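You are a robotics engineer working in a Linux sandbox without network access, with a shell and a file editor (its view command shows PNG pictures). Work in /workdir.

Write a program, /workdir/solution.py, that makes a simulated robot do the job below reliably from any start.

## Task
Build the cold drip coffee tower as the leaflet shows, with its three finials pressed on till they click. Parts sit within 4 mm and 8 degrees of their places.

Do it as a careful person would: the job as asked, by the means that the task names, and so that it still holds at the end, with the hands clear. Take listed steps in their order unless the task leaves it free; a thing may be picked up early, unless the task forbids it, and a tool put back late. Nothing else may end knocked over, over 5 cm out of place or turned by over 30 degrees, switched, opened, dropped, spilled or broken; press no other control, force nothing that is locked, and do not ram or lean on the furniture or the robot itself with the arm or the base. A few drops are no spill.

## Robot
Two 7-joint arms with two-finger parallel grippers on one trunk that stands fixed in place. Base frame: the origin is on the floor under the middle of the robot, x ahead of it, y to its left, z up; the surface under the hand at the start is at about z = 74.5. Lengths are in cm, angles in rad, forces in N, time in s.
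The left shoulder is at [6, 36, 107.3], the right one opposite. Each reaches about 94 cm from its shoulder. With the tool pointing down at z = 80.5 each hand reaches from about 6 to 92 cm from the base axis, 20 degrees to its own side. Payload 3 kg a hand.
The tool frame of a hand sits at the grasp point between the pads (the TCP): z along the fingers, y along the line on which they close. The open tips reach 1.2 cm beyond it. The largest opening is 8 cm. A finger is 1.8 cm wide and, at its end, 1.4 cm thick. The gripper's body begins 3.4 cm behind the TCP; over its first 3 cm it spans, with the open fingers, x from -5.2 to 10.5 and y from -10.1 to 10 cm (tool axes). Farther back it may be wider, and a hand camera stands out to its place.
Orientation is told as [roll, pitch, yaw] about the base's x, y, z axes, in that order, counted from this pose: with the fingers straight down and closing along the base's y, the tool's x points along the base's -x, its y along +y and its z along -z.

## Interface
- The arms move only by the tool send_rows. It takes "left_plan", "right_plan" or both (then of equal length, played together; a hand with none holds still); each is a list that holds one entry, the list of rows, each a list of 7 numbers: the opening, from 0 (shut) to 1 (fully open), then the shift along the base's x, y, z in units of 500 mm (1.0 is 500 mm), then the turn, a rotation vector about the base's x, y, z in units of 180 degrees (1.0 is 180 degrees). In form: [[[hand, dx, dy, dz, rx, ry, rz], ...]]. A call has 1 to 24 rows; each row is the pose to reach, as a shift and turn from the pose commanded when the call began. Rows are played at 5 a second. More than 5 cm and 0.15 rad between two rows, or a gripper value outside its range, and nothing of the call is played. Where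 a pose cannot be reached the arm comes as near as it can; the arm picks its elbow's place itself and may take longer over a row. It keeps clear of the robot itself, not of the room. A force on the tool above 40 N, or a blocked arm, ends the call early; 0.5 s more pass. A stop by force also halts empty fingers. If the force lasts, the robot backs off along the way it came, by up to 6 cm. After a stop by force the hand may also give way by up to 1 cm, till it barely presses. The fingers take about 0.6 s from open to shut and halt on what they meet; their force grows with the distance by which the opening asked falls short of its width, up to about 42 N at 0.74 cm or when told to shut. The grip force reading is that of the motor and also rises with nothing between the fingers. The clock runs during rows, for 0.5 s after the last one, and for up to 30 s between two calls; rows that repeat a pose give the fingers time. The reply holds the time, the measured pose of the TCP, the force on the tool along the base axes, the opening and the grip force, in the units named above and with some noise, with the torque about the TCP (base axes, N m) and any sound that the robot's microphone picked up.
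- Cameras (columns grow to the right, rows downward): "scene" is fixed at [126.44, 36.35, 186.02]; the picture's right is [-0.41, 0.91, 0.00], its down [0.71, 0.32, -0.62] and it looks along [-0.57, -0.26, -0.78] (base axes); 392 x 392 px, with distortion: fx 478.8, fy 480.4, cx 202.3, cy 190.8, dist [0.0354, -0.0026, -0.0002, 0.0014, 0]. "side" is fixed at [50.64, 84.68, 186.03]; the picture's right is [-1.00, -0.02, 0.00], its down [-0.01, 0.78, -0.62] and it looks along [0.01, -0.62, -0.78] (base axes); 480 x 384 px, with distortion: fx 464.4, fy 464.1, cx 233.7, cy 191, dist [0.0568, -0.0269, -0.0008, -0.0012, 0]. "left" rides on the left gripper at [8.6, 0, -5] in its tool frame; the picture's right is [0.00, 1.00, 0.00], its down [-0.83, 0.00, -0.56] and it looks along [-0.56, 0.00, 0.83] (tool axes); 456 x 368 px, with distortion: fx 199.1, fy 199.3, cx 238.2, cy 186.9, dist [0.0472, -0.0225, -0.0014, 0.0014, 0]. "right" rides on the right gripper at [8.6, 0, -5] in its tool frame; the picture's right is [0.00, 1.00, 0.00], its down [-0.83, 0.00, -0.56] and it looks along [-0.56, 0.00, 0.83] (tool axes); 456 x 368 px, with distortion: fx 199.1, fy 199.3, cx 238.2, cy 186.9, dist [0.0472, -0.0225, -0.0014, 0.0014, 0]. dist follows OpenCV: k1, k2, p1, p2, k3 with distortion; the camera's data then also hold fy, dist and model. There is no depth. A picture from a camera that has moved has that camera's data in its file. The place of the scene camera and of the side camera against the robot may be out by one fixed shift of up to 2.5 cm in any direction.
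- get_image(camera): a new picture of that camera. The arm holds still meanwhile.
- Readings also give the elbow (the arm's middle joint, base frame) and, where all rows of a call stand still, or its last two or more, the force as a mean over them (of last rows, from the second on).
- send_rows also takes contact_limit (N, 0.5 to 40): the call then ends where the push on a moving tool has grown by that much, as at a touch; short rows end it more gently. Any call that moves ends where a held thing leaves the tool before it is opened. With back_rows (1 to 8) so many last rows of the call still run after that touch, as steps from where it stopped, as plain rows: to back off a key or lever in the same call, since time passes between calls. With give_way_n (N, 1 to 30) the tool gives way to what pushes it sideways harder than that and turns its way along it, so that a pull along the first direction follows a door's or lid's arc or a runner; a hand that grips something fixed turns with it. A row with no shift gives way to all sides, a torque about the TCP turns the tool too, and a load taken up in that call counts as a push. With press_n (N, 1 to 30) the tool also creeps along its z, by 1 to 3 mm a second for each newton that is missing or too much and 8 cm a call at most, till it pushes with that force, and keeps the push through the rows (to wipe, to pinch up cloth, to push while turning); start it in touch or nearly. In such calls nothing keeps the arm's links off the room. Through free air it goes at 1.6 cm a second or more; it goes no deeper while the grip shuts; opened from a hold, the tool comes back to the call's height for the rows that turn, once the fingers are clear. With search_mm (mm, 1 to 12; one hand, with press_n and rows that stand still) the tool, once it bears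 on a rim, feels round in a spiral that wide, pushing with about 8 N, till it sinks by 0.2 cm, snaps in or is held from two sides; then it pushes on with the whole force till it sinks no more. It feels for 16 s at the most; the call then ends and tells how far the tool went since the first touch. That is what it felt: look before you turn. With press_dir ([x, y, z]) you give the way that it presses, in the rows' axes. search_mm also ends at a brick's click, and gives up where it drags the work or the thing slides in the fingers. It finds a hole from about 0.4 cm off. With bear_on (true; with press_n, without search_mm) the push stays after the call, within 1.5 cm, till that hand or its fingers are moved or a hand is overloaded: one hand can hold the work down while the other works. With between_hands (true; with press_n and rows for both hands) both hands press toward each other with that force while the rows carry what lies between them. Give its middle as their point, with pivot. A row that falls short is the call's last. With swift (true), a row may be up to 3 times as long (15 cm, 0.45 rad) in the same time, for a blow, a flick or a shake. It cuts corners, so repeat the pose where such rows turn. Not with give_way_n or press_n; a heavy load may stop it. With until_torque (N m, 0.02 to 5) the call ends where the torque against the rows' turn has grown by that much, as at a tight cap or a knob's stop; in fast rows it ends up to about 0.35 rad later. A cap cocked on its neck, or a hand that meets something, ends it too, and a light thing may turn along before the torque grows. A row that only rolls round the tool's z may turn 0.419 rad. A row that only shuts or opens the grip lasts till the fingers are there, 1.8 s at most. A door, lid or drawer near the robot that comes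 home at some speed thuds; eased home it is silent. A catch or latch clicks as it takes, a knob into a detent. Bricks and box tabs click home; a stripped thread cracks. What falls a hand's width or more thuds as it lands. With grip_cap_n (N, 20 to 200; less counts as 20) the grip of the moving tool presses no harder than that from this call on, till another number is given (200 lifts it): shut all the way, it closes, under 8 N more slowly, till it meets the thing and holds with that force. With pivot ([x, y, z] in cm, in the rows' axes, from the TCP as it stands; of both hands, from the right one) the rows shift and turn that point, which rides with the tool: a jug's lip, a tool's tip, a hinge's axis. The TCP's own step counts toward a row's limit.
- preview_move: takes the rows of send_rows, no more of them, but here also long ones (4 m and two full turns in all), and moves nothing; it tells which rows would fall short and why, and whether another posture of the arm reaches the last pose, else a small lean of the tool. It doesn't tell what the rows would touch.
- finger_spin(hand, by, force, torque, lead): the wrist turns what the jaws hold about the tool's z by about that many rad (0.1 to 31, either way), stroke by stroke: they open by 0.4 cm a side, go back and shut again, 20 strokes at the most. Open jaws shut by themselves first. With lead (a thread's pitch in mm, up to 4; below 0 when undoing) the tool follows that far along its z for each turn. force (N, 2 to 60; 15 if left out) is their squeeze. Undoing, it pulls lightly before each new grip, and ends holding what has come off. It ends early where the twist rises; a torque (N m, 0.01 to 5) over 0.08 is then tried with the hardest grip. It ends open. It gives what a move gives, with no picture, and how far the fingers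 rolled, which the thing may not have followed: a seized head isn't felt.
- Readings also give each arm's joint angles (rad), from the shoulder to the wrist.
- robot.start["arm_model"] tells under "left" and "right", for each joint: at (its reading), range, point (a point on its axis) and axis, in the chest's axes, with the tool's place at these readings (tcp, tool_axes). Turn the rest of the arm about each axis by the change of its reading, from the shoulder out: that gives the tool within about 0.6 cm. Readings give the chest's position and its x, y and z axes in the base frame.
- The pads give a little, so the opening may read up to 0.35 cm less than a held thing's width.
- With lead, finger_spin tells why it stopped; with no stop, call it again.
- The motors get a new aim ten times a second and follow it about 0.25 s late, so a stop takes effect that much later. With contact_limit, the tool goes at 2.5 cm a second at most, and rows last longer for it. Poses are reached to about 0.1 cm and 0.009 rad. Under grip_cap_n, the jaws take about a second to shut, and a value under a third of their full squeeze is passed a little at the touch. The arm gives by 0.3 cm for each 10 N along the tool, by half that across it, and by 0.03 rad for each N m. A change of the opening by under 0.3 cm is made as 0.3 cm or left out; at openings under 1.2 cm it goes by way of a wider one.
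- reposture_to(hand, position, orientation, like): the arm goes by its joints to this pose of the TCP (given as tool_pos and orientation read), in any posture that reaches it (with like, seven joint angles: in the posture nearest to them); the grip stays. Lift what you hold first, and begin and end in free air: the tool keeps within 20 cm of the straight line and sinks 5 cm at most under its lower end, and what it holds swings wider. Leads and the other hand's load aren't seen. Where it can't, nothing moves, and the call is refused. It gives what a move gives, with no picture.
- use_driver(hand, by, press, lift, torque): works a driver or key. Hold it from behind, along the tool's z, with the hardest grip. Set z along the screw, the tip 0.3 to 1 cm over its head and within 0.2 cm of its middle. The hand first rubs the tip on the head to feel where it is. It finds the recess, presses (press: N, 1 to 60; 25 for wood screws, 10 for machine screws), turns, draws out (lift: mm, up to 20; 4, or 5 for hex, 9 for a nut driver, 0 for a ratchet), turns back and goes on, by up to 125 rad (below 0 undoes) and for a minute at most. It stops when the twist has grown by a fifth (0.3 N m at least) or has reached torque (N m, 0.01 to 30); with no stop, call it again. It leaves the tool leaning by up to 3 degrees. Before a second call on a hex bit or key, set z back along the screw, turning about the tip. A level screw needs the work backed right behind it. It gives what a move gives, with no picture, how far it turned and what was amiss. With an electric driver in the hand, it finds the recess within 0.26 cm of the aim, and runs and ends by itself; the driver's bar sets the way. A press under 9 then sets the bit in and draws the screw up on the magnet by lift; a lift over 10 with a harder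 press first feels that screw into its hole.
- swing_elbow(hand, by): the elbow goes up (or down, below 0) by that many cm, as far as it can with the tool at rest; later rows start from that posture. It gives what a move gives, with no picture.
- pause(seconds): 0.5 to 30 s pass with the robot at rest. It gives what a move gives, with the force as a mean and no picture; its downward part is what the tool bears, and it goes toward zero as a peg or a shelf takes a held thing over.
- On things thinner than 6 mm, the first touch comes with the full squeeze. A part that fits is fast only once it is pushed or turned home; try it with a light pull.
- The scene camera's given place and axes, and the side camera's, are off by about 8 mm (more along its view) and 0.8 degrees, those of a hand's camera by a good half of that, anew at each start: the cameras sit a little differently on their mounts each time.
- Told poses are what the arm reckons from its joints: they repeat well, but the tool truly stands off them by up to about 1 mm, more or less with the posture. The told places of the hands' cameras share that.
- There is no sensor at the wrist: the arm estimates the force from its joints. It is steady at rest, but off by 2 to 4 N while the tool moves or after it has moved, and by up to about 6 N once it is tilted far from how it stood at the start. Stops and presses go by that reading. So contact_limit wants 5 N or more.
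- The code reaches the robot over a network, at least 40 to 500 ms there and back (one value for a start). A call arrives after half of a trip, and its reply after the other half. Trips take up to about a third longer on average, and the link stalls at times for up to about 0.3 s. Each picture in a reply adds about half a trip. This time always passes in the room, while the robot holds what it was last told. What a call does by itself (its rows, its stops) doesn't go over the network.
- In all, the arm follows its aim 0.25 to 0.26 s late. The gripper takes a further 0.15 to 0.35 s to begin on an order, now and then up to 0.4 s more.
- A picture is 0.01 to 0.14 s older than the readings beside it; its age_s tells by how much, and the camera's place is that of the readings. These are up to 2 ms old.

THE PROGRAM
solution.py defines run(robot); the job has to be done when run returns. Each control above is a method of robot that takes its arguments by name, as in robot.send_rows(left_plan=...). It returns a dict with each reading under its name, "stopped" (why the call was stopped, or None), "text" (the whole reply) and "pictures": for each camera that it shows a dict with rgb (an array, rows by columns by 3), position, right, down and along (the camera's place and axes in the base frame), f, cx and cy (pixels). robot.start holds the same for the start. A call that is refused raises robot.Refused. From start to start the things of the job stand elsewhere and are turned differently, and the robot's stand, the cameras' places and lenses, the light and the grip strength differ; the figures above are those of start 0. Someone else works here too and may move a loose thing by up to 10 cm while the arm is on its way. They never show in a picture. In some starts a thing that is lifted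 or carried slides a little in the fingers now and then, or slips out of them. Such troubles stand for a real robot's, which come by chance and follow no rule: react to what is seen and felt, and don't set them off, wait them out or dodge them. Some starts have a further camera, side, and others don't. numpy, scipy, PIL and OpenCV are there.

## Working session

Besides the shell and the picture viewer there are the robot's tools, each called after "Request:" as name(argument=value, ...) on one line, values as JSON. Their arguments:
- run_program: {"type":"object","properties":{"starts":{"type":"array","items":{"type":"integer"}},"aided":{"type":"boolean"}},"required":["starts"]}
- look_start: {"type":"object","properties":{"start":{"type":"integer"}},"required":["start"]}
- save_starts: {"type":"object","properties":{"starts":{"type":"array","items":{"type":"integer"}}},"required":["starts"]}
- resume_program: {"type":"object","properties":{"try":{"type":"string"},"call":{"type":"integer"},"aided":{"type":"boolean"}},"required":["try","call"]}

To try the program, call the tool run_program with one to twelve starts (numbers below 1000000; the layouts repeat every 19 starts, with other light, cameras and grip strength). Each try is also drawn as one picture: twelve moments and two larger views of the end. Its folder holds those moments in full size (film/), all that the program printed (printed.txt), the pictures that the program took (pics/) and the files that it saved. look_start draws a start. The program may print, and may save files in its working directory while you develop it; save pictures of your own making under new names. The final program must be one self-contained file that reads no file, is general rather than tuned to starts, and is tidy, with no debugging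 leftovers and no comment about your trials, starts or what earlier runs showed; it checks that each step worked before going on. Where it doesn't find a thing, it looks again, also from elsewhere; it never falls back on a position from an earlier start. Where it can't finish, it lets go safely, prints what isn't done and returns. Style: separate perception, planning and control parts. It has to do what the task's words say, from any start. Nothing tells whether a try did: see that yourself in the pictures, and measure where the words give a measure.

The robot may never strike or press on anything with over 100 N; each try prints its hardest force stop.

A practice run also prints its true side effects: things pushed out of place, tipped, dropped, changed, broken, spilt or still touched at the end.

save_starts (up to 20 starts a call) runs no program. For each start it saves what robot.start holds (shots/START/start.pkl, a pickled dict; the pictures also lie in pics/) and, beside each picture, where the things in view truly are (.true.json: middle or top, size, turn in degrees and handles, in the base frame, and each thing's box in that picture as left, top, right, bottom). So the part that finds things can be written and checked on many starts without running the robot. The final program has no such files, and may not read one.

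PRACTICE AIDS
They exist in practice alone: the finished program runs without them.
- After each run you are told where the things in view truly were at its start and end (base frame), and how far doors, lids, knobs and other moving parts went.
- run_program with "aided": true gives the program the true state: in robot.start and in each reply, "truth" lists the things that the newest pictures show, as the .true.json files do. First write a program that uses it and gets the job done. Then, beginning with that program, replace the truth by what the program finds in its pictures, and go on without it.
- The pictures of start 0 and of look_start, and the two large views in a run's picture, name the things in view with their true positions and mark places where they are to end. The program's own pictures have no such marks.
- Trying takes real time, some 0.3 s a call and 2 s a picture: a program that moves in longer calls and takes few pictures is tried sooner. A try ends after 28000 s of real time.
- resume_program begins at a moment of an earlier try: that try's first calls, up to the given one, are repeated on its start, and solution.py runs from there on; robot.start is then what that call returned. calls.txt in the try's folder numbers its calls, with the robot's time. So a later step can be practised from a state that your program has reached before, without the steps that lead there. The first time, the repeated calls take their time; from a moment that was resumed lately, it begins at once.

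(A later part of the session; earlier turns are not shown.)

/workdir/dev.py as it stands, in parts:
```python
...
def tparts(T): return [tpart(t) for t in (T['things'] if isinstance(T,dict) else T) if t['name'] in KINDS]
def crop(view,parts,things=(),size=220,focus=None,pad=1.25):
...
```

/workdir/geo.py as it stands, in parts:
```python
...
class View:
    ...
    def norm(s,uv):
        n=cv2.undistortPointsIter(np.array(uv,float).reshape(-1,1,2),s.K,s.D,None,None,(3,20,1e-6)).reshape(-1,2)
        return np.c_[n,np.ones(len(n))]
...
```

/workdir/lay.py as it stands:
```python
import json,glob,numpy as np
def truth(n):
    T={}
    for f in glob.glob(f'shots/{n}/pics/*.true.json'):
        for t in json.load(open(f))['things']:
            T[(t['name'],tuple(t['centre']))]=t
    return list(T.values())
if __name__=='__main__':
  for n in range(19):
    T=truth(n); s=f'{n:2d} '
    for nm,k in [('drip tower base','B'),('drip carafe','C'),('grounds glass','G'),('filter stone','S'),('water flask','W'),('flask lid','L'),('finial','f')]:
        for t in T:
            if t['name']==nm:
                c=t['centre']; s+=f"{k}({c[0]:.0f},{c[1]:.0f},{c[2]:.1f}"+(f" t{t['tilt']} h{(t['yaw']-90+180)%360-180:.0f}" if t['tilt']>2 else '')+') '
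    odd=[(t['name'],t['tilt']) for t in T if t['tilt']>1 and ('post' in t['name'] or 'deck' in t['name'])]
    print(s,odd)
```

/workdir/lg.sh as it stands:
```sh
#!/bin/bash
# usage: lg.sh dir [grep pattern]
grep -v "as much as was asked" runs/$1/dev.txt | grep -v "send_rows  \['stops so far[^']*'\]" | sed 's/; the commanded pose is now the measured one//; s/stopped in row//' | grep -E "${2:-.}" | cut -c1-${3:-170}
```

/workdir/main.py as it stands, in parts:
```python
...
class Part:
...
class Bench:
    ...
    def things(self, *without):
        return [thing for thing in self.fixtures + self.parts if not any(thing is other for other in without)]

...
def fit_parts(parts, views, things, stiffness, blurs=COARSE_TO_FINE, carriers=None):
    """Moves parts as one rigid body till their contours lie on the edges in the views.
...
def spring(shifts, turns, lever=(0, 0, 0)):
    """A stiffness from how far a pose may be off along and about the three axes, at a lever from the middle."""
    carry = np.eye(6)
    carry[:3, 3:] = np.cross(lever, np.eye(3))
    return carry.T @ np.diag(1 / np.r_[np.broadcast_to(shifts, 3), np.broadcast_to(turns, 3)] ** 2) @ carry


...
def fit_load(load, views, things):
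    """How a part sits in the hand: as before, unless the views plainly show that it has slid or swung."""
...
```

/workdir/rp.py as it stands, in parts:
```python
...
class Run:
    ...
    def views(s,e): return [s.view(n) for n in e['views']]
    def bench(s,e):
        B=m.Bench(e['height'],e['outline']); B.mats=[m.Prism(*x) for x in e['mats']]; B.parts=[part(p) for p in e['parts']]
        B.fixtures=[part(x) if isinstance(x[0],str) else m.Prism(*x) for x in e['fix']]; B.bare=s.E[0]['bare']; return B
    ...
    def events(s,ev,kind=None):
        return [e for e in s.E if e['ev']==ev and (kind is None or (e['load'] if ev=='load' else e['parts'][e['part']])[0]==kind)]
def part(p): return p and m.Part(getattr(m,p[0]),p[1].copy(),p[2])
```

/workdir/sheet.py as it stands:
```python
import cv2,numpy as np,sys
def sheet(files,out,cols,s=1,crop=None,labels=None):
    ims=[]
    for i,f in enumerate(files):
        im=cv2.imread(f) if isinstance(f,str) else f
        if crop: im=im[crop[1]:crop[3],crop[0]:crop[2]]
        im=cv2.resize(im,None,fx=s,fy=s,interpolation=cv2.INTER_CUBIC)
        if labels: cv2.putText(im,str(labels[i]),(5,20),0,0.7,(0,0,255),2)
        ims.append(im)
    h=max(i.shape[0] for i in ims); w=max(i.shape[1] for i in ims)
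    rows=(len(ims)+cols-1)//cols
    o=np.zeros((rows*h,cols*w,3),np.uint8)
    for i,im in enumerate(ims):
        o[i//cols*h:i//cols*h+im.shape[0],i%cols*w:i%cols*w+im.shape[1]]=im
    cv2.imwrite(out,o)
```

```bash
cd /workdir; ./lg.sh 012_start1 . 200 | sed -n 1,110p
```

```text
71s c60 p18 survey 74.47365061966067 [('deck', 0.69), ('base', 0.64), ('deck', 0.62), ('long ', 0.7), ('long ', 0.64), ('short', 0.62), ('short', 0.56), ('long ', 0.53), ('short', 0.51), ('groun', 0.5
94s c64 p19   elbow [ 0.08  0.62  0.65  1.89 -0.52  0.79  1.02] [ 0.31  0.55  0.4   1.91 -0.3   0.74  0.89] [ 0.   -0.02  0.04]
98s c70 p21 inspect base 3 [54.69  3.71 76.28] err[-0.11  0.11 -0.02] t0.0/0 s0.64 dyaw0.4 moved 0.1
109s c79 p24 inspect finial 3 [ 46.18 -12.03  76.48] err[-0.12  0.07 -0.02] t0.0/0 s0.71 moved 0.0
125s c90 p27 inspect carafe 3 [61.97 18.7  79.11] err[0.17 0.1  0.11] t19.6/20 s0.49 moved 0.1
128s c93 p28   confirm [61.97 18.7  79.12] err[0.17 0.1  0.12] t19.6/20 s0.49
128s c93 p28 PICK carafe left c2.2 seat lean 20 slant 0
132s c95 p29   confirm [61.97 18.7  79.15] err[0.17 0.1  0.15] t19.8/20 s0.49
136s c97 p29   gap 5.97 q [ 0.34  0.52  0.04  1.97 -0.45  0.84 -0.84]
142s c106 p32   load [ 0.    0.   -0.03] [-0.02  0.03  0.  ] s0.52
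142s c106 p32   tower True 0.50 ['[54.96  3.74 76.4 ] err[0.16 0.14 0.1 ] t0.0/0 s0.64 dyaw0.5']
144s c108 p33   load [ 0.01 -0.   -0.  ] [-0.01  0.03  0.  ] s0.50
144s c108 p33   tower True 0.51 ['[54.97  3.73 76.4 ] err[0.17 0.13 0.1 ] t0.0/0 s0.64 dyaw0.5']
146s c109 p33   over [54.95  3.73 81.75] err[0.15 0.23 0.05] t0.0/0 s0.50 lean 0
148s c110 p33   left 0.07
154s c116 p35 SEATED carafe [55.01  3.78 80.55] err[0.11 0.18 0.05] t0.0/0 s0.50 cpu 35
162s c122 p37 inspect short post 2 [69.75 22.63 81.92] err[0.15 0.03 0.12] t0.0/0 s0.61 moved 0.1
167s c126 p38   confirm [69.75 22.63 81.87] err[0.15 0.03 0.07] t0.0/0 s0.61
167s c126 p38 PICK short post left c1.9 seat lean 0 slant 0
172s c129 p39   confirm [69.77 22.64 81.9 ] err[0.17 0.04 0.1 ] t0.0/0 s0.61
175s c131 p39   gap 1.99 q [ 0.08  0.52  0.14  1.82 -0.1   0.81 -0.8 ]
182s c140 p42   load [-0.01  0.01  0.  ] [-0.03 -0.04 -0.  ] s0.61
182s c140 p42   tower True 0.55 ['[54.95  3.72 76.4 ] err[0.15 0.12 0.1 ] t0.0/0 s0.64 dyaw0.5']
184s c142 p43   load [-0.01  0.   -0.  ] [-0.   -0.03  0.  ] s0.58
184s c142 p43   tower True 0.55 ['[54.94  3.72 76.4 ] err[0.14 0.12 0.1 ] t0.0/0 s0.64 dyaw0.5']
185s c143 p43   over [53.    9.66 85.26] err[ 0.2   0.16 -0.04] t0.0/0 s0.58 lean 0
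188s c144 p43   left 0.03
196s c150 p45 SEATED short post [52.97  9.66 83.1 ] err[0.17 0.16 0.1 ] t0.0/0 s0.61 cpu 41
204s c156 p47 inspect short post 2 [69.73 27.19 81.92] err[0.13 0.09 0.12] t0.0/0 s0.69 moved 0.1
207s c159 p48   confirm [69.73 27.19 81.91] err[0.13 0.09 0.11] t0.0/0 s0.69
207s c159 p48 PICK short post left c1.9 seat lean 0 slant 0
212s c162 p49   confirm [69.73 27.19 81.92] err[0.13 0.09 0.12] t0.0/0 s0.69
215s c164 p49   gap 1.99 q [-0.09  0.51  0.25  1.84 -0.17  0.81 -1.3 ]
223s c173 p52   load [-0.61 -0.01  1.01] [ 0.06 -3.55  0.01] s0.66
223s c173 p52   tower True 0.45 ['[54.92  3.69 76.35] err[0.12 0.09 0.05] t0.0/0 s0.64 dyaw0.4']
225s c175 p53   load [-0. -0. -0.] [0.01 0.   0.  ] s0.61
225s c175 p53   tower True 0.46 ['[54.92  3.7  76.34] err[0.12 0.1  0.04] t0.0/0 s0.64 dyaw0.4']
226s c176 p53   over [60.98  2.45 85.2 ] err[ 0.18  0.05 -1.  ] t0.0/3 s0.61 lean 4
228s c177 p53   left 0.57
236s c178 p53     send_rows  5 (left hand): it sank and bears again, or is held from two sides; the comm ['the left tool went since the first touch: [0.31, 0.08, -1.51]'] [61.2, 2.53, 86.56] [-2.0, -0
237s c179 p53   over [61.34  2.48 82.4 ] err[ 0.54  0.08 -3.8 ] t0.3/3 s0.61 lean 3
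238s c180 p53   left -0.64
246s c190 p56   load [-0.08 -0.03 -0.34] [ 0.1  -0.41  0.01] s0.65
246s c190 p56   tower True 0.52 ['[54.9   3.71 76.4 ] err[0.1  0.11 0.1 ] t0.0/0 s0.64 dyaw0.4']
248s c192 p57   load [ 0. -0.  0.] [0.01 0.01 0.  ] s0.62
248s c192 p57   tower True 0.50 ['[54.9   3.72 76.39] err[0.1  0.12 0.09] t0.0/0 s0.64 dyaw0.4']
248s c192 p57   over [60.97  2.47 85.32] err[ 0.27  0.07 -0.68] t0.0/3 s0.62 lean 4
251s c193 p57   left 0.86
256s c194 p57     send_rows  5 (left hand): it sank and bears again, or is held from two sides; the comm ['the left tool went since the first touch: [0.29, 0.06, -1.5]'] [61.14, 2.46, 86.56] [-2.9, -0
257s c195 p57   over [61.35  2.45 82.73] err[ 0.65  0.05 -3.27] t1.0/3 s0.62 lean 3
258s c196 p57   left -0.64
266s c206 p60   load [-0.  0.  0.] [-0.01 -0.01 -0.  ] s0.62
266s c206 p60   tower True 0.54 ['[54.9   3.73 76.35] err[0.1  0.13 0.05] t0.0/0 s0.64 dyaw0.4']
268s c208 p61   load [-0.  0.  0.] [-0.01  0.   -0.  ] s0.60
268s c208 p61   tower True 0.52 ['[54.9   3.72 76.36] err[0.1  0.12 0.06] t0.0/0 s0.64 dyaw0.4']
269s c209 p61   over [60.91  2.51 85.2 ] err[ 0.21  0.11 -0.7 ] t0.0/3 s0.60 lean 4
271s c210 p61   left 0.87
276s c211 p61     send_rows  5 (left hand): it sank and bears again, or is held from two sides; the comm ['the left tool went since the first touch: [0.32, 0.04, -1.5]'] [61.21, 2.51, 86.53] [-0.4, -0
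277s c212 p61   over [61.39  2.47 82.72] err[ 0.69  0.07 -3.18] t0.7/3 s0.60 lean 3
278s c213 p61   left -0.63
280s c214 p61 MISHAP the short post does not go in
287s c218 p62   load [ 0. -0. -0.] [0.01 0.02 0.  ] s0.62
289s c220 p63   load [ 0.   -0.    0.01] [0.01 0.02 0.  ] s0.64
290s c221 p63   over [45.02 55.98 82.03] err[ 0.22 -0.02 -0.57] t0.0/3 s0.64 lean 4
292s c222 p63   left -0.56
295s c224 p63 PUTBY short post [45.02 55.99 80.27] [0. 0. 1.]
302s c230 p65 inspect short post 2 [44.55 56.26 80.62] err[ 0.05  0.16 -0.18] t0.0/0 s0.63 moved 0.6
306s c233 p66   confirm [44.52 56.16 80.92] err[0.02 0.06 0.12] t0.0/0 s0.63
306s c233 p66 PICK short post left c1.9 seat lean 0 slant 0
310s c236 p67   confirm [44.53 56.17 80.93] err[0.03 0.07 0.13] t0.0/0 s0.63
313s c238 p67   gap 1.95 q [-0.15  0.02 -0.33  2.62  0.02  0.51 -0.76]
322s c247 p70   load [-0.54 -0.01  0.92] [ 0.06 -3.13  0.  ] s0.64
322s c247 p70   tower True 0.51 ['[54.91  3.7  76.33] err[0.11 0.1  0.03] t0.0/0 s0.64 dyaw0.5']
324s c249 p71   load [ 0. -0.  0.] [0.01 0.   0.  ] s0.59
324s c249 p71   tower True 0.50 ['[54.91  3.7  76.33] err[0.11 0.1  0.03] t0.0/0 s0.64 dyaw0.5']
325s c250 p71   over [61.01  2.46 85.22] err[ 0.21 -0.04 -0.78] t0.0/3 s0.59 lean 4
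328s c251 p71   left 0.74
335s c252 p71     send_rows  5 (left hand): it sank and bears again, or is held from two sides; the comm ['the left tool went since the first touch: [0.18, -0.25, -1.5]'] [61.09, 2.16, 86.64] [-1.0, -
336s c253 p71   over [61.31  2.24 82.55] err[ 0.51 -0.26 -3.45] t1.1/3 s0.59 lean 3
337s c254 p71   left -0.61
345s c264 p74   load [-0.43  0.06  0.56] [-0.21 -2.25 -0.01] s0.63
345s c264 p74   tower True 0.53 ['[54.91  3.71 76.41] err[0.11 0.11 0.11] t0.0/0 s0.64 dyaw0.4']
347s c266 p75   load [0.01 0.01 0.  ] [-0.03  0.03 -0.  ] s0.62
347s c266 p75   tower True 0.52 ['[54.91  3.7  76.41] err[0.11 0.1  0.11] t0.0/0 s0.64 dyaw0.5']
348s c267 p75   over [60.99  2.5  85.38] err[ 0.29  0.1  -1.32] t0.0/5 s0.62 lean 6
351s c268 p75   left 0.10
357s c274 p77 MISHAP the short post does not sit in its place
371s c282 p79 inspect short post 2 NONE 
371s c282 p79 MISHAP the short post is not where it was
382s c294 p83 search_near short post ['[69.62 31.6  81.95] err[ 0.12 -0.    0.15] t0.4/0 s0.56', '[52.95  9.64 83.11] err[0.15 0.14 0.11] t0.0/0 s0.61']
449s c351 p101 search_table {'short post': 2}
453s c352 p101   elbow [-0.41  0.61  1.    1.49 -0.26  1.35  1.45] [-0.06  0.45  0.52  1.49  0.04  1.33  1.28] [-0.02  0.    0.01]
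465s c360 p103 inspect short post 2 [69.63 31.69 81.93] err[0.13 0.09 0.13] t0.0/0 s0.71 moved 0.1
469s c364 p104   confirm [69.64 31.69 81.94] err[0.14 0.09 0.14] t0.0/0 s0.71
469s c364 p104 PICK short post left c1.8 seat lean 0 slant 0
474s c367 p105   confirm [69.64 31.69 81.91] err[0.14 0.09 0.11] t0.0/0 s0.71
477s c369 p105   gap 1.87 q [-0.14  0.49  0.22  1.88 -0.15  0.79 -0.6 ]
485s c378 p108   load [-0.82  0.02 -0.41] [-0.05 -4.72  0.  ] s0.58
485s c378 p108   tower True 0.45 ['[54.87  3.72 76.33] err[0.07 0.12 0.03] t0.0/0 s0.64 dyaw0.1']
487s c380 p109   load [ 0.   -0.01 -0.  ] [0.01 0.   0.  ] s0.24
487s c380 p109   tower True 0.45 ['[54.87  3.71 76.3 ] err[ 0.07  0.11 -0.  ] t0.0/0 s0.64 dyaw0.1']
488s c381 p109   over [60.98  2.42 85.25] err[-0.42  0.22  0.35] t0.0/11 s0.24 lean 5
491s c382 p109   left 0.43
504s c383 p109     send_rows  5 (left hand): it sank and bears again, or is held from two sides; the comm ['the left tool went since the first touch: [0.39, -0.02, -2.62]'] [61.14, 2.36, 83.99] [0.3, 
505s c384 p109   over [61.46  2.44 81.11] err[ 0.06  0.24 -3.79] t2.1/11 s0.24 lean 4
507s c385 p109   left -0.60
515s c395 p112   load [-0. -0. -0.] [ 0.01 -0.    0.  ] s0.20
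515s c395 p112   tower True 0.49 ['[54.89  3.72 76.36] err[0.09 0.12 0.06] t0.0/0 s0.64 dyaw0.1']
517s c397 p113   load [0.   0.   0.01] [-0.01  0.01 -0.  ] s0.19
517s c397 p113   tower True 0.47 ['[54.89  3.71 76.37] err[0.09 0.11 0.07] t0.0/0 s0.64 dyaw0.0']
```

View /workdir/runs/012_start1/film.png

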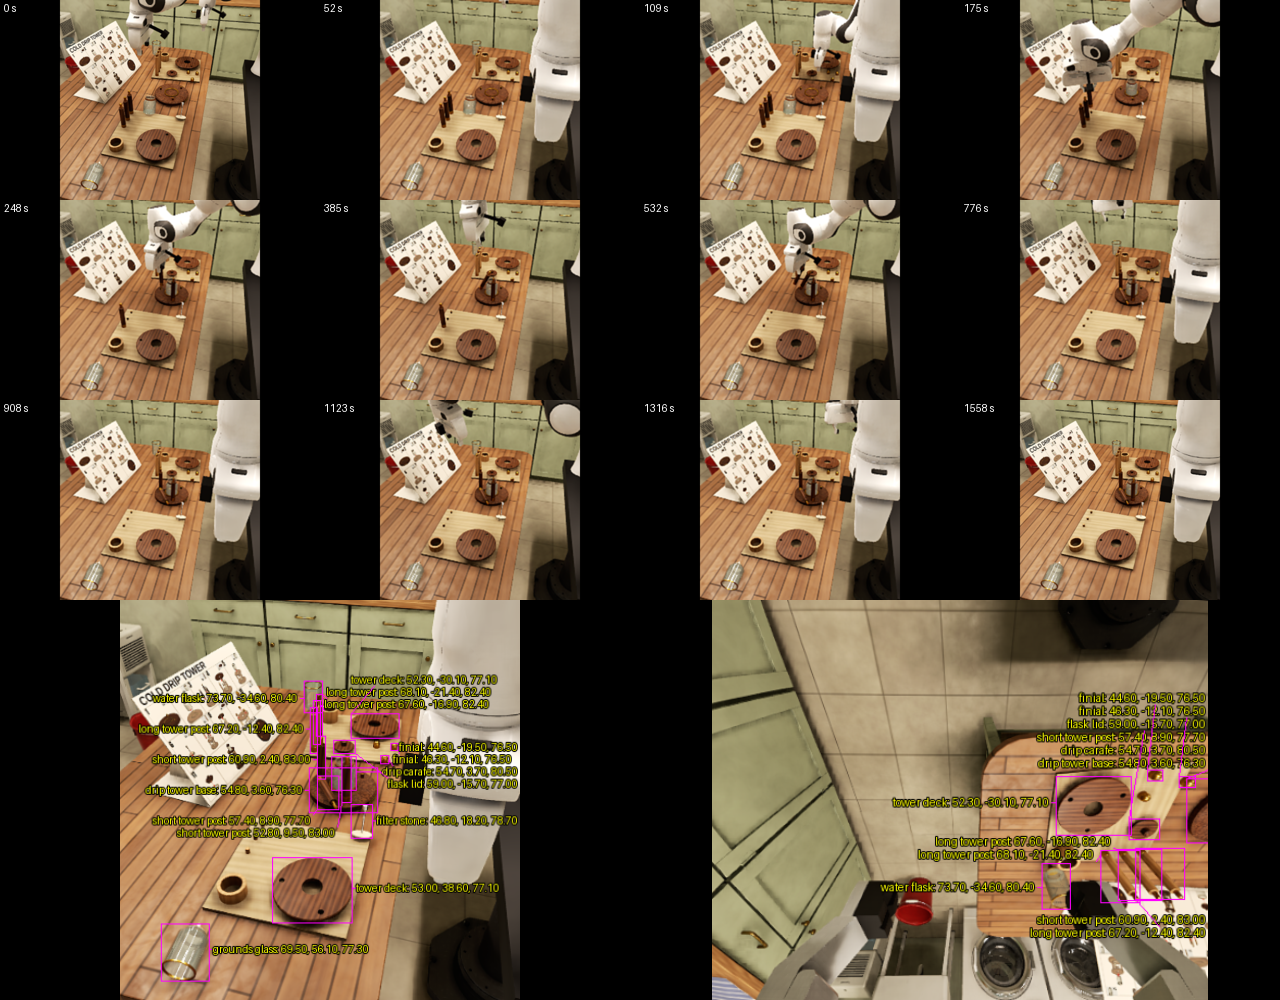

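```bash
cd /workdir && cat src/d_fit.py src/g_track.py
```

```text
# ---- Fitting a part to the edges in pictures -----------------------------------------

COARSE_TO_FINE, FINE = (3.0, 2.0, 1.2, 0.8, 0.6), (1.2, 0.8, 0.6)  # how far off an edge may be, in pixels
SIGHT_STEPS = np.r_[0.15, 0.3, 0.5, 0.75, np.arange(1.0, 8, 0.5), np.arange(8.0, 30, 0.8)].astype(np.float32)


def hidden(points, eye, things):
    """Which of the points lie behind one of the things, seen from the eye."""
    lengths = np.linalg.norm(eye - points, axis=1)
    towards = (eye - points) / lengths[:, None]
    covered = np.zeros(len(points), bool)
    for thing in things:
        along = np.clip(((thing.centre - points) * towards).sum(1), 0, lengths)
        near = ~covered & (np.linalg.norm(points + along[:, None] * towards - thing.centre, axis=1) < thing.reach)
        if near.any():
            steps = SIGHT_STEPS[(SIGHT_STEPS > along[near].min() - thing.reach) & (SIGHT_STEPS < along[near].max() + thing.reach)]
            steps = np.minimum(steps, lengths[near, None] - 2)
            probes = (points[near, None] + steps[..., None] * towards[near, None]).astype(np.float32)
            covered[near] = (thing.distance(probes) < -0.06).any(1)
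    return covered


def load_of(view):
    return [Part(view.load.kind, view.tool @ view.load.pose)] if view.load else []


def circle(radius, centre, spacing):
    count = int(np.clip(2 * np.pi * radius / spacing, 10, 64))
    out = heading(np.arange(count) * 2 * np.pi / count)
    return centre + radius * out, np.cross(UP, out), out


def contour(kind, eye, spacing):
    """Where the part has edges when seen from the eye, in its own frame: points and tangents."""
    points, tangents = [], []
    for solid in kind.solids:
        rel = eye - solid.offset
        off_axis, bearing = max(np.hypot(*rel[:2]), 1e-6), np.arctan2(rel[1], rel[0])
        for k, (radius, height) in enumerate(solid.corners):
            normal, before = solid.normals[k], solid.normals[k - 1]
            bend = before[0] * normal[1] - before[1] * normal[0]
            if radius > 0 and (bend > 0.1 or solid.colours[k] != solid.colours[k - 1]):
                at, along, out = circle(radius, solid.offset + height * UP, spacing)
                facing = [((n[0] * out + n[1] * UP) * (eye - at)).sum(1) > 0 for n in (normal, before)]
                crisp = bend > 0.65 or solid.colours[k] != solid.colours[k - 1]
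                shows = facing[0] | facing[1] if crisp else facing[0] ^ facing[1]
                points.append(at[shows]), tangents.append(along[shows])
            length = np.linalg.norm(solid.sides[k])
            if solid.real[k] and normal[0] > 0.3 and length > 0.3:
                count = max(1, round(length / spacing))
                radii, heights = (solid.corners[k] + np.outer(np.arange(count) + 0.5, solid.sides[k]) / count).T
                cosine = (radii - normal[1] * (rel[2] - heights) / normal[0]) / off_axis
                exists = np.abs(cosine) < 0.95
                for sign in (-1, 1):
                    out = heading(bearing + sign * np.arccos(cosine[exists]))
                    points.append(solid.offset + radii[exists, None] * out + heights[exists, None] * UP)
                    tangents.append((solid.sides[k, 0] * out + solid.sides[k, 1] * UP) / length)
    for radius, height, x, y in kind.rings:
        at, along, _ = circle(radius, np.array([x, y, height]), spacing / 2)
        points.append(at), tangents.append(along)
    return np.concatenate(points), np.concatenate(tangents)


def visible_contour(parts, carrier, view, things):
    """The stretches of the parts' contours that this view shows: points and tangents in the carrier's frame."""
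    points, tangents, placed = [], [], [Part(part.kind, carrier @ part.pose) for part in parts]
    for part, there in zip(parts, placed):
        spacing = max(0.2, 4.5 * np.linalg.norm(view.eye - there.centre) / view.focal[0])
        at, along = contour(part.kind, to_local(there.pose, view.eye), spacing)
        points.append(to_world(part.pose, at))
        tangents.append(along @ part.pose[:3, :3].T)
    points, tangents = np.concatenate(points), np.concatenate(tangents)
    world = to_world(carrier, points)
    shows = view.shows(view.project(world))
    shows[shows] = ~hidden(world[shows], view.eye, placed + things)
    return points[shows], tangents[shows]


def edge_image(view):
    """The picture in channels in which a step's size tells how plain an edge is."""
    if view.edges is None:
        red, green, blue = np.moveaxis(np.sqrt(view.rgb.astype(np.float32) + 8), -1, 0)
        view.edges = np.dstack([(red + green + blue) / 3, 1.5 * (red - green), green - blue])
    return view.edges


def find_edges(view, points, tangents, span):
    """Searches across the contour. Gives its normals in the picture and the three best edges for each point."""
    pixels = view.project(points)
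    along = unit(view.project(points + 0.01 * tangents) - pixels)
    across = along[:, ::-1] * [1, -1]
    offsets = np.arange(-span - 1.25, span + 1.3, 0.5)
    strips = pixels[:, None, None] + offsets[:, None, None] * across[:, None, None] + np.array([[-1.0], [0], [1]]) * along[:, None, None]
    values = sample(edge_image(view), strips, cv2.INTER_CUBIC).mean(2)
    step = np.linalg.norm(values[:, 3:] - values[:, :-3], axis=-1)
    before, middle, after = step[:, :-2], step[:, 1:-1], step[:, 2:]
    peaks = np.where((middle > before) & (middle >= after), middle, 0)
    where = offsets[1:-4] + 0.75 + 0.25 * (before - after) / np.minimum(before - 2 * middle + after, -1e-6)
    best = np.argsort(-peaks, axis=1)[:, :3]
    strength = np.take_along_axis(peaks, best, 1) ** 2
    return across, np.take_along_axis(where, best, 1) * (strength > 0), strength / (strength + 0.6 ** 2)


def pixel_slopes(view, points, across):
    """How far a point's image moves along the normal for each cm that it moves along x, y, z."""
    moved = view.project(points[:, None] + 0.01 * np.eye(3)) - view.project(points)[:, None]
    return (moved * across[:, None]).sum(-1) / 0.01


def fit_parts(parts, views, things, stiffness, blurs=COARSE_TO_FINE, carriers=None):
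    """Moves parts as one rigid body till their contours lie on the edges in the views.

    The stiffness ties them to where they are: 6 x 6, for a shift of the first one's middle and
    a turn about that. With carriers, one pose for each view, their poses are relative to these.
    Gives the motion and the share of the contours that lies on edges.
    """
    screens = [things + ([] if carriers else load_of(view)) for view in views]
    carriers, pivot, motion = carriers or [np.eye(4)] * len(views), parts[0].centre, np.eye(4)
    for stage, blur in enumerate(blurs):
        if stage in (0, 2):
            contours = [visible_contour(parts, c @ motion, view, s) for view, c, s in zip(views, carriers, screens)]
        centre, found = to_world(motion, pivot[None])[0], []
        for view, carrier, (points, tangents) in zip(views, carriers, contours):
            if len(points):
                placed = carrier @ motion
                world = to_world(placed, points)
                across, offsets, strengths = find_edges(view, world, tangents @ placed[:3, :3].T, np.ceil(2.5 * blur))
                slopes = pixel_slopes(view, world, across) @ carrier[:3, :3]
                found.append((np.c_[slopes, np.cross(to_world(motion, points) - centre, slopes)], offsets, strengths))
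        if not found:
            return np.eye(4), 0.0
        rows, offsets, strengths = map(np.concatenate, zip(*found))
        drift, change = np.r_[centre - pivot, rotvec(motion[:3, :3])], np.zeros(6)
        for _ in range(4):
            likeness = strengths * np.exp(-0.5 * ((offsets - (rows @ change)[:, None]) / blur) ** 2)
            weights = likeness / (likeness.sum(1, keepdims=True) + 0.15) / max(blur, 0.8) ** 2
            change = np.linalg.solve((rows.T * weights.sum(1)) @ rows + stiffness,
                                     rows.T @ (weights * offsets).sum(1) - stiffness @ drift)
        axes = turn(change[3:]) @ motion[:3, :3]
        motion = make_pose(centre + change[:3] - axes @ pivot, axes)
    return motion, float(likeness.max(1).mean())


def spring(shifts, turns, lever=(0, 0, 0)):
    """A stiffness from how far a pose may be off along and about the three axes, at a lever from the middle."""
    carry = np.eye(6)
    carry[:3, 3:] = np.cross(lever, np.eye(3))
    return carry.T @ np.diag(1 / np.r_[np.broadcast_to(shifts, 3), np.broadcast_to(turns, 3)] ** 2) @ carry


# ---- Following known parts -------------------------------------------------------------

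LEAST_SHARE = 0.36  # of a contour that lies on edges where the part is truly there


def levelled(part, views, things):
    """A part that stands or lies nearly flat does so exactly; fits what is then left free."""
    kind, axis = part.kind, part.axis
    flat = max((UP, unit(axis * [1, 1, 0])), key=lambda other: other @ axis)
    if angle_between(flat, axis) > max(0.05, 0.3 / kind.reach):
        return part
    axes = swing(axis, flat) @ part.pose[:3, :3]
    pose = make_pose(part.centre - axes @ kind.middle, axes)
    stiffness = spring(0.2, [1e-4, 1e-4, 0.05])
    return Part(kind, fit_parts([Part(kind, pose)], views, things, stiffness)[0] @ pose, part.score)


def find_again(part, views, bench):
    """The part as close views show it near where it was taken to be, or None."""
    kind, things = part.kind, bench.things(part)
    evidence = Evidence(views, bench, things)
    if kind is FINIAL:
        candidates = [finial_near(part.centre, evidence, bench, things)]
    else:
        candidates = [examine(kind, pose, evidence, bench, things) for pose in variants(kind, part.pose)]
    if max(other.score for other in candidates) < SURE_SCORE:
        reach = kind.reach + 11
        candidates += find_parts({kind: 1}, views, bench, things, part.centre[:2] - reach, part.centre[:2] + reach)
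    best = max(candidates, key=lambda other: other.score)
    return levelled(best, views, things) if best.score > LEAST_SCORE else None


def is_gone(part, views, bench):
    """Whether the views show bare table or mat where the part should be, and not its edges."""
    kind, bare = part.kind, []
    chosen = np.flatnonzero(kind.colours < SHADE)[::max(1, len(kind.skin) // 120)]
    points, normals = to_world(part.pose, kind.skin[chosen]), kind.normals[chosen] @ part.pose[:3, :3].T
    for view in views:
        pixels = view.project(points)
        shows = view.shows(pixels) & ((unit(view.eye - points) * normals).sum(1) > 0.5)
        shows &= np.linalg.norm(view.eye - points, axis=1) < 45
        shows[shows] = ~hidden(points[shows], view.eye, bench.things() + load_of(view))
        bare.append(sample(colour_image(view, bench.height), pixels[shows])[:, [TABLE, MAT]].sum(1) / 255)
    bare = np.concatenate(bare)
    if len(bare) < len(chosen) / 3 or bare.mean() < 0.6:
        return False
    return fit_parts([part], views, bench.things(part), spring(0.1, 0.01))[1] < LEAST_SHARE


def squared_up(load):
    """Closing jaws bring a part's axis into the plane midway between them."""
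    if load.kind is DECK:
        origin = load.pose[:3, 3] * [0.5, 1, 1]
        return Part(DECK, make_pose(origin, swing(load.axis, unit(load.axis * [1, 0, 1])) @ load.pose[:3, :3]))
    held_at = -load.pose[:3, 3] @ load.axis
    axes = swing(load.axis, unit(load.axis * [1, 0, 1])) @ load.pose[:3, :3]
    return Part(load.kind, make_pose((load.pose[:3, 3] + held_at * load.axis) * [1, 0, 1] - held_at * axes[:, 2], axes))


def fit_load(load, views, things):
    """How a part sits in the hand: as before, unless the views plainly show that it has slid or swung."""
    def fitted(slide, stiffness, blurs):
        start = Part(load.kind, shifted(load.pose, slide * UP))
        motion, share = fit_parts([start], views, things, stiffness, blurs, [view.tool for view in views])
        return Part(load.kind, motion @ start.pose, share)

    if load.kind is DECK:
        return fitted(0, spring([0.15, 0.15, 0.1], [0.01, 0.02, 0.03], -load.centre), COARSE_TO_FINE)
    kept = fitted(0, spring([0.005, 0.005, 0.01], 0.001, -load.centre), FINE)
    slides = np.arange(-0.3, 3.1, 0.4) if kept.score < 0.6 else [0]
    free = spring([0.01, 0.01, 0.3], [0.002, 0.08, 0.002], -load.centre)
    moved = max((fitted(slide, free, COARSE_TO_FINE) for slide in slides), key=lambda part: part.score)
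    return moved if moved.score > kept.score + 0.1 else kept


def fit_tower(tower, guides, views, bench):
    """Corrects the tower as a whole, then the parts that will guide the next one. Tells whether it is there."""
    parts = tower.parts()
    stiffness = spring([0.5, 0.5, 0.05], [1e-4, 1e-4, 0.03])
    motion, share = fit_parts(parts, views, bench.things(*parts), stiffness)
    if share < LEAST_SHARE:
        return False
    for part in parts:
        part.pose = motion @ part.pose
    for guide in [seat.part for seat in guides if seat.part and seat is not tower.foot]:
        stiffness = spring([0.04, 0.04, 0.01], 1e-4)
        guide.pose = fit_parts([guide], views, bench.things(guide), stiffness, FINE)[0] @ guide.pose
    return True


def find_tower(tower, views, bench):
    """Looks for a tower that has been moved as a whole. Tells whether it was found."""
    parts, foot = tower.parts(), tower.foot.part.pose
    things = bench.things(*parts)
    evidence = Evidence(views, bench, things)
    disc = np.concatenate([part.skin(200) for part in parts if part.kind.keyed]) - foot[:3, 3]
    beside = 10.5 * heading(np.arange(40) * np.pi / 20)

    def score(places):
        on, off = (evidence.at(np.pad(places, ((0, 0), (0, 1)))[:, None] + foot[:3, 3] + points)
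                   for points in (disc, beside))
        return on[..., [BOARD, DARK]].sum(-1).mean(1) - on[..., TABLE].mean(1) + 0.5 * off[..., TABLE].mean(1)

    place, _ = evolve(score, lattice(*[np.arange(-14.0, 15, 2)] * 2).reshape(-1, 2), 1.0, keep=6, children=8)
    fits = []
    for spin in spun(np.arange(-1.0, 1.1, 0.125)):
        guess = shifted(foot, np.r_[place, 0]) @ spin @ inverse(foot)
        moved = [Part(part.kind, guess @ part.pose) for part in parts]
        motion, share = fit_parts(moved, views, things, spring([0.6, 0.6, 0.05], [1e-4, 1e-4, 0.08]))
        fits.append((share, motion @ guess))
    share, motion = max(fits, key=lambda fit: fit[0])
    for part in parts if share > LEAST_SHARE else []:
        part.pose = motion @ part.pose
    return share > LEAST_SHARE


def guide_points(tower, seat):
    """Points on what the next part has to meet, to aim the camera at."""
    ring = heading(np.arange(12) * np.pi / 6)
    bottom = tower.goal(seat)[:3, 3]
    if seat.kind is DECK:
        return np.concatenate([guide.part.pose[:3, 3] + guide.kind.height * UP + 0.3 * ring[::3] for guide in seat.supports])
    radius = min(seat.kind.radius, 3.0)
    return np.r_[bottom + seat.entry * UP + 0.5 * radius * ring[::2], bottom + seat.entry * UP + radius * ring]
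```

```bash
cd /workdir && cat rp.py dev.py; cat src/c_cam.py | sed -n 1,95p
```

```text
from dev import *
import glob,functools
class Run:
    def __init__(s,d):
        s.d='runs/'+d; s.L=pickle.load(open(s.d+'/log.pkl','rb')); s.V=[l for l in s.L if l['ev']=='view']; s.E=[l for l in s.L if l['ev'] not in('view','play')]
        s.F=sorted([f for f in glob.glob(s.d+'/pics/*.png') if not os.path.basename(f).startswith('000')],key=lambda f:int(os.path.basename(f).split('_')[0]))
        assert len(s.F)>=len(s.V),(len(s.F),len(s.V))
    def view(s,n):
        l=s.V[n]; v=m.View(dict(l['pic'],rgb=np.ascontiguousarray(cv2.imread(s.F[n])[...,::-1])),l['mount'],l['gap'],part(l['load'])); v.n=n; v.truth=l['truth']; v.side=l['side']; return v
    def views(s,e): return [s.view(n) for n in e['views']]
    def bench(s,e):
        B=m.Bench(e['height'],e['outline']); B.mats=[m.Prism(*x) for x in e['mats']]; B.parts=[part(p) for p in e['parts']]
        B.fixtures=[part(x) if isinstance(x[0],str) else m.Prism(*x) for x in e['fix']]; B.bare=s.E[0]['bare']; return B
    def tower(s,e,B):
        T=m.Tower(B.parts[e['seats'][0]])
        for seat,i in zip(T.seats,e['seats']): seat.part=None if i is None else B.parts[i]
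        return T
    def events(s,ev,kind=None):
        return [e for e in s.E if e['ev']==ev and (kind is None or (e['load'] if ev=='load' else e['parts'][e['part']])[0]==kind)]
def part(p): return p and m.Part(getattr(m,p[0]),p[1].copy(),p[2])
import main as m,pickle,numpy as np,os,cv2
from lay import truth
np.set_printoptions(precision=2,suppress=True,linewidth=170)
STARTS=(1,2,3,5,6,8,9,10,14,15,16,18)
def survey(n,tags=('survey',)):
    L=pickle.load(open(f'/workdir/runs/009_start{n}/log.pkl','rb')); out={}
    f=f'/workdir/cache/m{n}.pkl'; os.makedirs('/workdir/cache',exist_ok=True)
    if not os.path.exists(f):
        pickle.dump({s:m.calibrate([m.View(l['pic']) for l in L if l['side']==s and l['tag']=='survey'],74.5) for s in('left','right')},open(f,'wb'))
    M=pickle.load(open(f,'rb'))
    return {s:[m.View(l['pic'],M[s][0]) for l in L if l['side']==s and l['tag'] in tags] for s in M}
KINDS={'drip tower base':m.BASE,'drip carafe':m.CARAFE,'short tower post':m.SHORT_POST,'long tower post':m.LONG_POST,'tower deck':m.DECK,'grounds glass':m.GROUNDS_GLASS,'filter stone':m.STONE,'water flask':m.FLASK,'flask lid':m.LID,'finial':m.FINIAL}
def tpart(t):
    k=KINDS[t['name']];y=np.radians(t['yaw']);tl=np.radians(t['tilt'])
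    R=m.turn(m.UP*y)@m.turn(m.EX*tl)@m.turn(m.UP*np.pi/2)
    return m.Part(k,m.make_pose(np.array(t['centre'])-R@k.middle,R))
def tparts(T): return [tpart(t) for t in (T['things'] if isinstance(T,dict) else T) if t['name'] in KINDS]
def crop(view,parts,things=(),size=220,focus=None,pad=1.25):
    p=focus or parts[0]; c=view.project(p.centre[None])[0]; r=max(14,p.reach*pad*view.focal[0]/((p.centre-view.eye)@view.pose[:3,2]))
    s=size/(2*r); A=np.array([[s,0,size/2-s*c[0]],[0,s,size/2-s*c[1]]])
    im=cv2.warpAffine(np.ascontiguousarray(view.rgb[...,::-1]),A,(size,size),flags=cv2.INTER_CUBIC)
    for q in parts:
        pts,_=m.visible_contour([q],np.eye(4),view,[t for t in things if t is not q])
        for u in view.project(pts) if len(pts) else []:
            u=A@[*u,1]; cv2.circle(im,(int(u[0]*16),int(u[1]*16)),10,(255,0,255) if q is p else (255,255,0),-1,cv2.LINE_AA,4)
    return im
def facing(V,p,n):
    o=[v for v in V if v.shows(v.project(p.centre[None]))[0]]
    return sorted(o,key=lambda v:np.linalg.norm(v.eye-p.centre))[:n]
from sheet import sheet

PAL=np.array([[60,90,130],[120,200,200],[160,0,160],[255,0,0],[0,128,255],[0,255,255],[255,255,0],[255,255,255]],'f')
def paint(c): return np.clip(c.astype('f')@PAL/(255 if c.dtype==np.uint8 else 1),0,255).astype('u1')
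def report(B,P):
    s=''
    for k in list(m.CONTENTS)+[m.HOLDER]:
        F=[p for p in B.parts+B.fixtures if getattr(p,'kind',0) is k];s+=k.name[:2]+k.name[-1]+':'
        for p in F:
            d=min([np.linalg.norm(p.centre-q.centre) for q in P if q.kind is k]+[99]);tl=np.degrees(np.arccos(p.axis[2]))
            s+=f'{p.score*100:.0f}'+(f'/{d:.1f}' if .25<d<3 or (d>3 and k not in(m.FINIAL,m.HOLDER)) else '')+(f'/t{tl:.0f}' if tl>5 else '')+' '
        if len(F)<m.CONTENTS.get(k,2): s+='MISSING '
    return s
def dbg(C):
    o=[]
    for p in sorted(C,key=lambda p:-p.score):
        if sum(q.kind is p.kind and np.linalg.norm(q.centre-p.centre)<3 for q in o)<1 and sum(q.kind is p.kind for q in o)<5:o.append(p)
    print(' '.join(f'{p.kind.name[:4]}({p.centre[0]:.0f},{p.centre[1]:.0f},{p.centre[2]:.0f} t{np.degrees(np.arccos(p.axis[2])):.0f}){p.score*100:.0f}' for p in o))
# ======================================================================================
# Perception
# ======================================================================================

# ---- Cameras -------------------------------------------------------------------------

CAMERA_IN_TOOL = make_pose([8.6, 0, -5], np.array([[0, 1, 0], [-0.8272, 0, -0.562], [-0.562, 0, 0.8272]]).T)
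PAD_SPOTS = np.array([[0.2, -4.41, 0.11], [0.2, 4.41, 0.11]])  # middles of the open black pads
FINGER_BLOCKS = [((1.35, -0.7), ((-0.15, 1.55), (-0.15, 1.85))), ((-0.7, -5.0), ((-0.1, 1.85), (-0.3, 3.6)))]


def sample(image, pixels, interpolation=cv2.INTER_LINEAR):
    """The image's values at an array of pixels of any shape."""
    flat = pixels.reshape(-1, 2).astype(np.float32)
    padded = np.concatenate([flat, np.zeros((-len(flat) % 512 + 512, 2), np.float32)])
    values = cv2.remap(image, padded.reshape(-1, 512, 2), None, interpolation, borderMode=cv2.BORDER_REPLICATE)
    return values.reshape(len(padded), -1)[:len(flat)].reshape(pixels.shape[:-1] + image.shape[2:])


class View:
    """A picture from a hand camera, with the poses of the camera and the tool."""

    def __init__(self, picture, mount=np.eye(4), gap=8.0, load=None):
        self.rgb = picture["rgb"]
        self.size = np.array(self.rgb.shape[1::-1])
        self.focal = np.array([picture["f"], picture.get("fy", picture["f"])], float)
        self.centre = np.array([picture["cx"], picture["cy"]], float)
        self.dist = np.array(picture.get("dist", np.zeros(5)), float)
        left, _, right = np.linalg.svd(np.array([picture["right"], picture["down"], picture["along"]], float).T)
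        self.told = make_pose(picture["position"], left @ right)
        self.tool = self.told @ inverse(CAMERA_IN_TOOL)
        self.gap, self.load = gap, load  # the hand's opening, and the part in it with its pose in the tool
        self.edges = self.colours = self.clear = None
        self.set_mount(mount)

    def set_mount(self, mount):
        self.pose = self.told @ mount
        self.eye, self.clear = self.pose[:3, 3], None

    def project(self, points):
        local = (points - self.eye.astype(points.dtype)) @ self.pose[:3, :3].astype(points.dtype)
        depth = np.maximum(local[..., 2], 1e-3)
        x, y = np.clip(local[..., 0] / depth, -9, 9), np.clip(local[..., 1] / depth, -9, 9)
        k1, k2, p1, p2, k3 = self.dist.tolist()
        r2 = np.minimum(x * x + y * y, 2.6)
        gain = 1 + r2 * (k1 + r2 * (k2 + r2 * k3))
        u = x * gain + 2 * p1 * x * y + p2 * (r2 + 2 * x * x)
        v = y * gain + p1 * (r2 + 2 * y * y) + 2 * p2 * x * y
        return (np.stack([u, v], -1) * self.focal + self.centre).astype(points.dtype)

    def rays(self, pixels):
        matrix = np.array([[self.focal[0], 0, self.centre[0]], [0, self.focal[1], self.centre[1]], [0, 0, 1]])
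        flat = cv2.undistortPoints(np.asarray(pixels, float).reshape(-1, 1, 2), matrix, self.dist)[:, 0]
        return unit(np.c_[flat, np.ones(len(flat))] @ self.pose[:3, :3].T)

    def shows(self, pixels):
        """Which pixels lie within the picture and beside the hand."""
        if self.clear is None:
            clear = np.zeros(self.rgb.shape[:2], np.uint8)
            clear[4:-4, 4:-4] = 1
            for side, (depths, widths) in itertools.product((-1, 1), FINGER_BLOCKS):
                corners = [(x, side * (self.gap / 2 + y), z) for x in (-1.05, 1.05) for z, ys in zip(depths, widths) for y in ys]
                hull = cv2.convexHull(self.project(to_world(self.tool, np.array(corners))).round().astype(np.int32))
                cv2.fillConvexPoly(clear, hull, 0)
            clear[-20:] = 0
            self.clear = clear
        return sample(self.clear, pixels, cv2.INTER_NEAREST) > 0


def find_pads(views):
    """Where the two black finger pads lie in the pictures of an open hand."""
    top = int(views[0].project(to_world(views[0].tool, PAD_SPOTS))[0, 1]) - 66
    brightness = np.median([view.rgb[top:top + 115] for view in views], 0).max(2)
    spots = []
    for guess in views[0].project(to_world(views[0].tool, PAD_SPOTS)):
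        first = int(guess[0]) - 70
        window = brightness[:, first:first + 140]
        dark, light = np.percentile(window, [3, 50])
        share = np.clip(((dark + light) / 2 - window) / (0.3 * (light - dark)) + 0.5, 0, 1)
        labels, _ = ndimage.label(share > 0.5)
        largest = labels == 1 + np.argmax(np.bincount(labels.ravel())[1:])
        row, column = ndimage.center_of_mass(share * ndimage.binary_dilation(largest))
        spots.append([first + column, top + row])
    return np.array(spots)


def table_texture(view, grid, blur):
    """The table's pattern as this view shows it on a grid, and how far to trust each cell."""
    pixels = view.project(grid)
    grey = sample(np.log(view.rgb.mean(2, dtype=np.float32) + 12), pixels, cv2.INTER_CUBIC)
    band = cv2.GaussianBlur(grey, (0, 0), blur) - cv2.GaussianBlur(grey, (0, 0), 2.5 * blur)
    band /= np.sqrt(cv2.blur(band * band, (int(12 * blur) | 1,) * 2) + 1e-4)
    steep = -unit(grid - view.eye)[..., 2] > 0.55
    return band, (view.shows(pixels) & steep).astype(np.float32)
```

```bash
cd /workdir && cat > t26.py <<'EOF'
from rp import *
import sys
R=Run(sys.argv[1]); kind=sys.argv[2]; idx=[int(x) for x in sys.argv[3:]]
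ims=[]
for k,e in enumerate(R.events('load',kind)):
    if idx and k not in idx: continue
    V=R.views(e);B=R.bench(e);L=part(e['load']);v=V[0];th=B.things()
    new=m.fit_load(L,V,th)
    old=m.Part(L.kind,v.tool@L.pose);nw=m.Part(L.kind,v.tool@new.pose)
    t=min([q for q in tparts(v.truth) if q.kind is L.kind],key=lambda q:np.linalg.norm(q.centre-old.centre))
    k0=m.fit_parts([L],V,th,m.spring([0.005, 0.005, 0.01], 0.001, -L.centre),m.FINE,[v.tool])[1]
    print(k,v.n,'kept %.2f new %.2f'%(k0,new.score),old.centre-t.centre,nw.centre-t.centre)
    ims+= [crop(v,[old],th,400,pad=1.),crop(v,[nw],th,400,old,pad=1.),]
print(cv2.imwrite('v/a.png',np.vstack([np.hstack(ims[i:i+4]+[ims[0]*0]*(4-len(ims[i:i+4]))) for i in range(0,len(ims),4)])))
EOF
export OMP_NUM_THREADS=1; python t26.py 012_start1 SHORT_POST 0 2 10 14
```

```text
0 41 kept 0.61 new 0.61 [0.17 0.09 0.02] [0.18 0.09 0.02]
2 51 kept 0.48 new 0.66 [0.14 0.03 0.03] [ 0.36 -0.02 -0.99]
10 69 kept 0.53 new 0.64 [0.11 0.1  0.06] [ 0.3   0.07 -0.88]
14 107 kept 0.37 new 0.58 [-0.13  0.12 -0.  ] [0.17 0.07 0.38]
True
```

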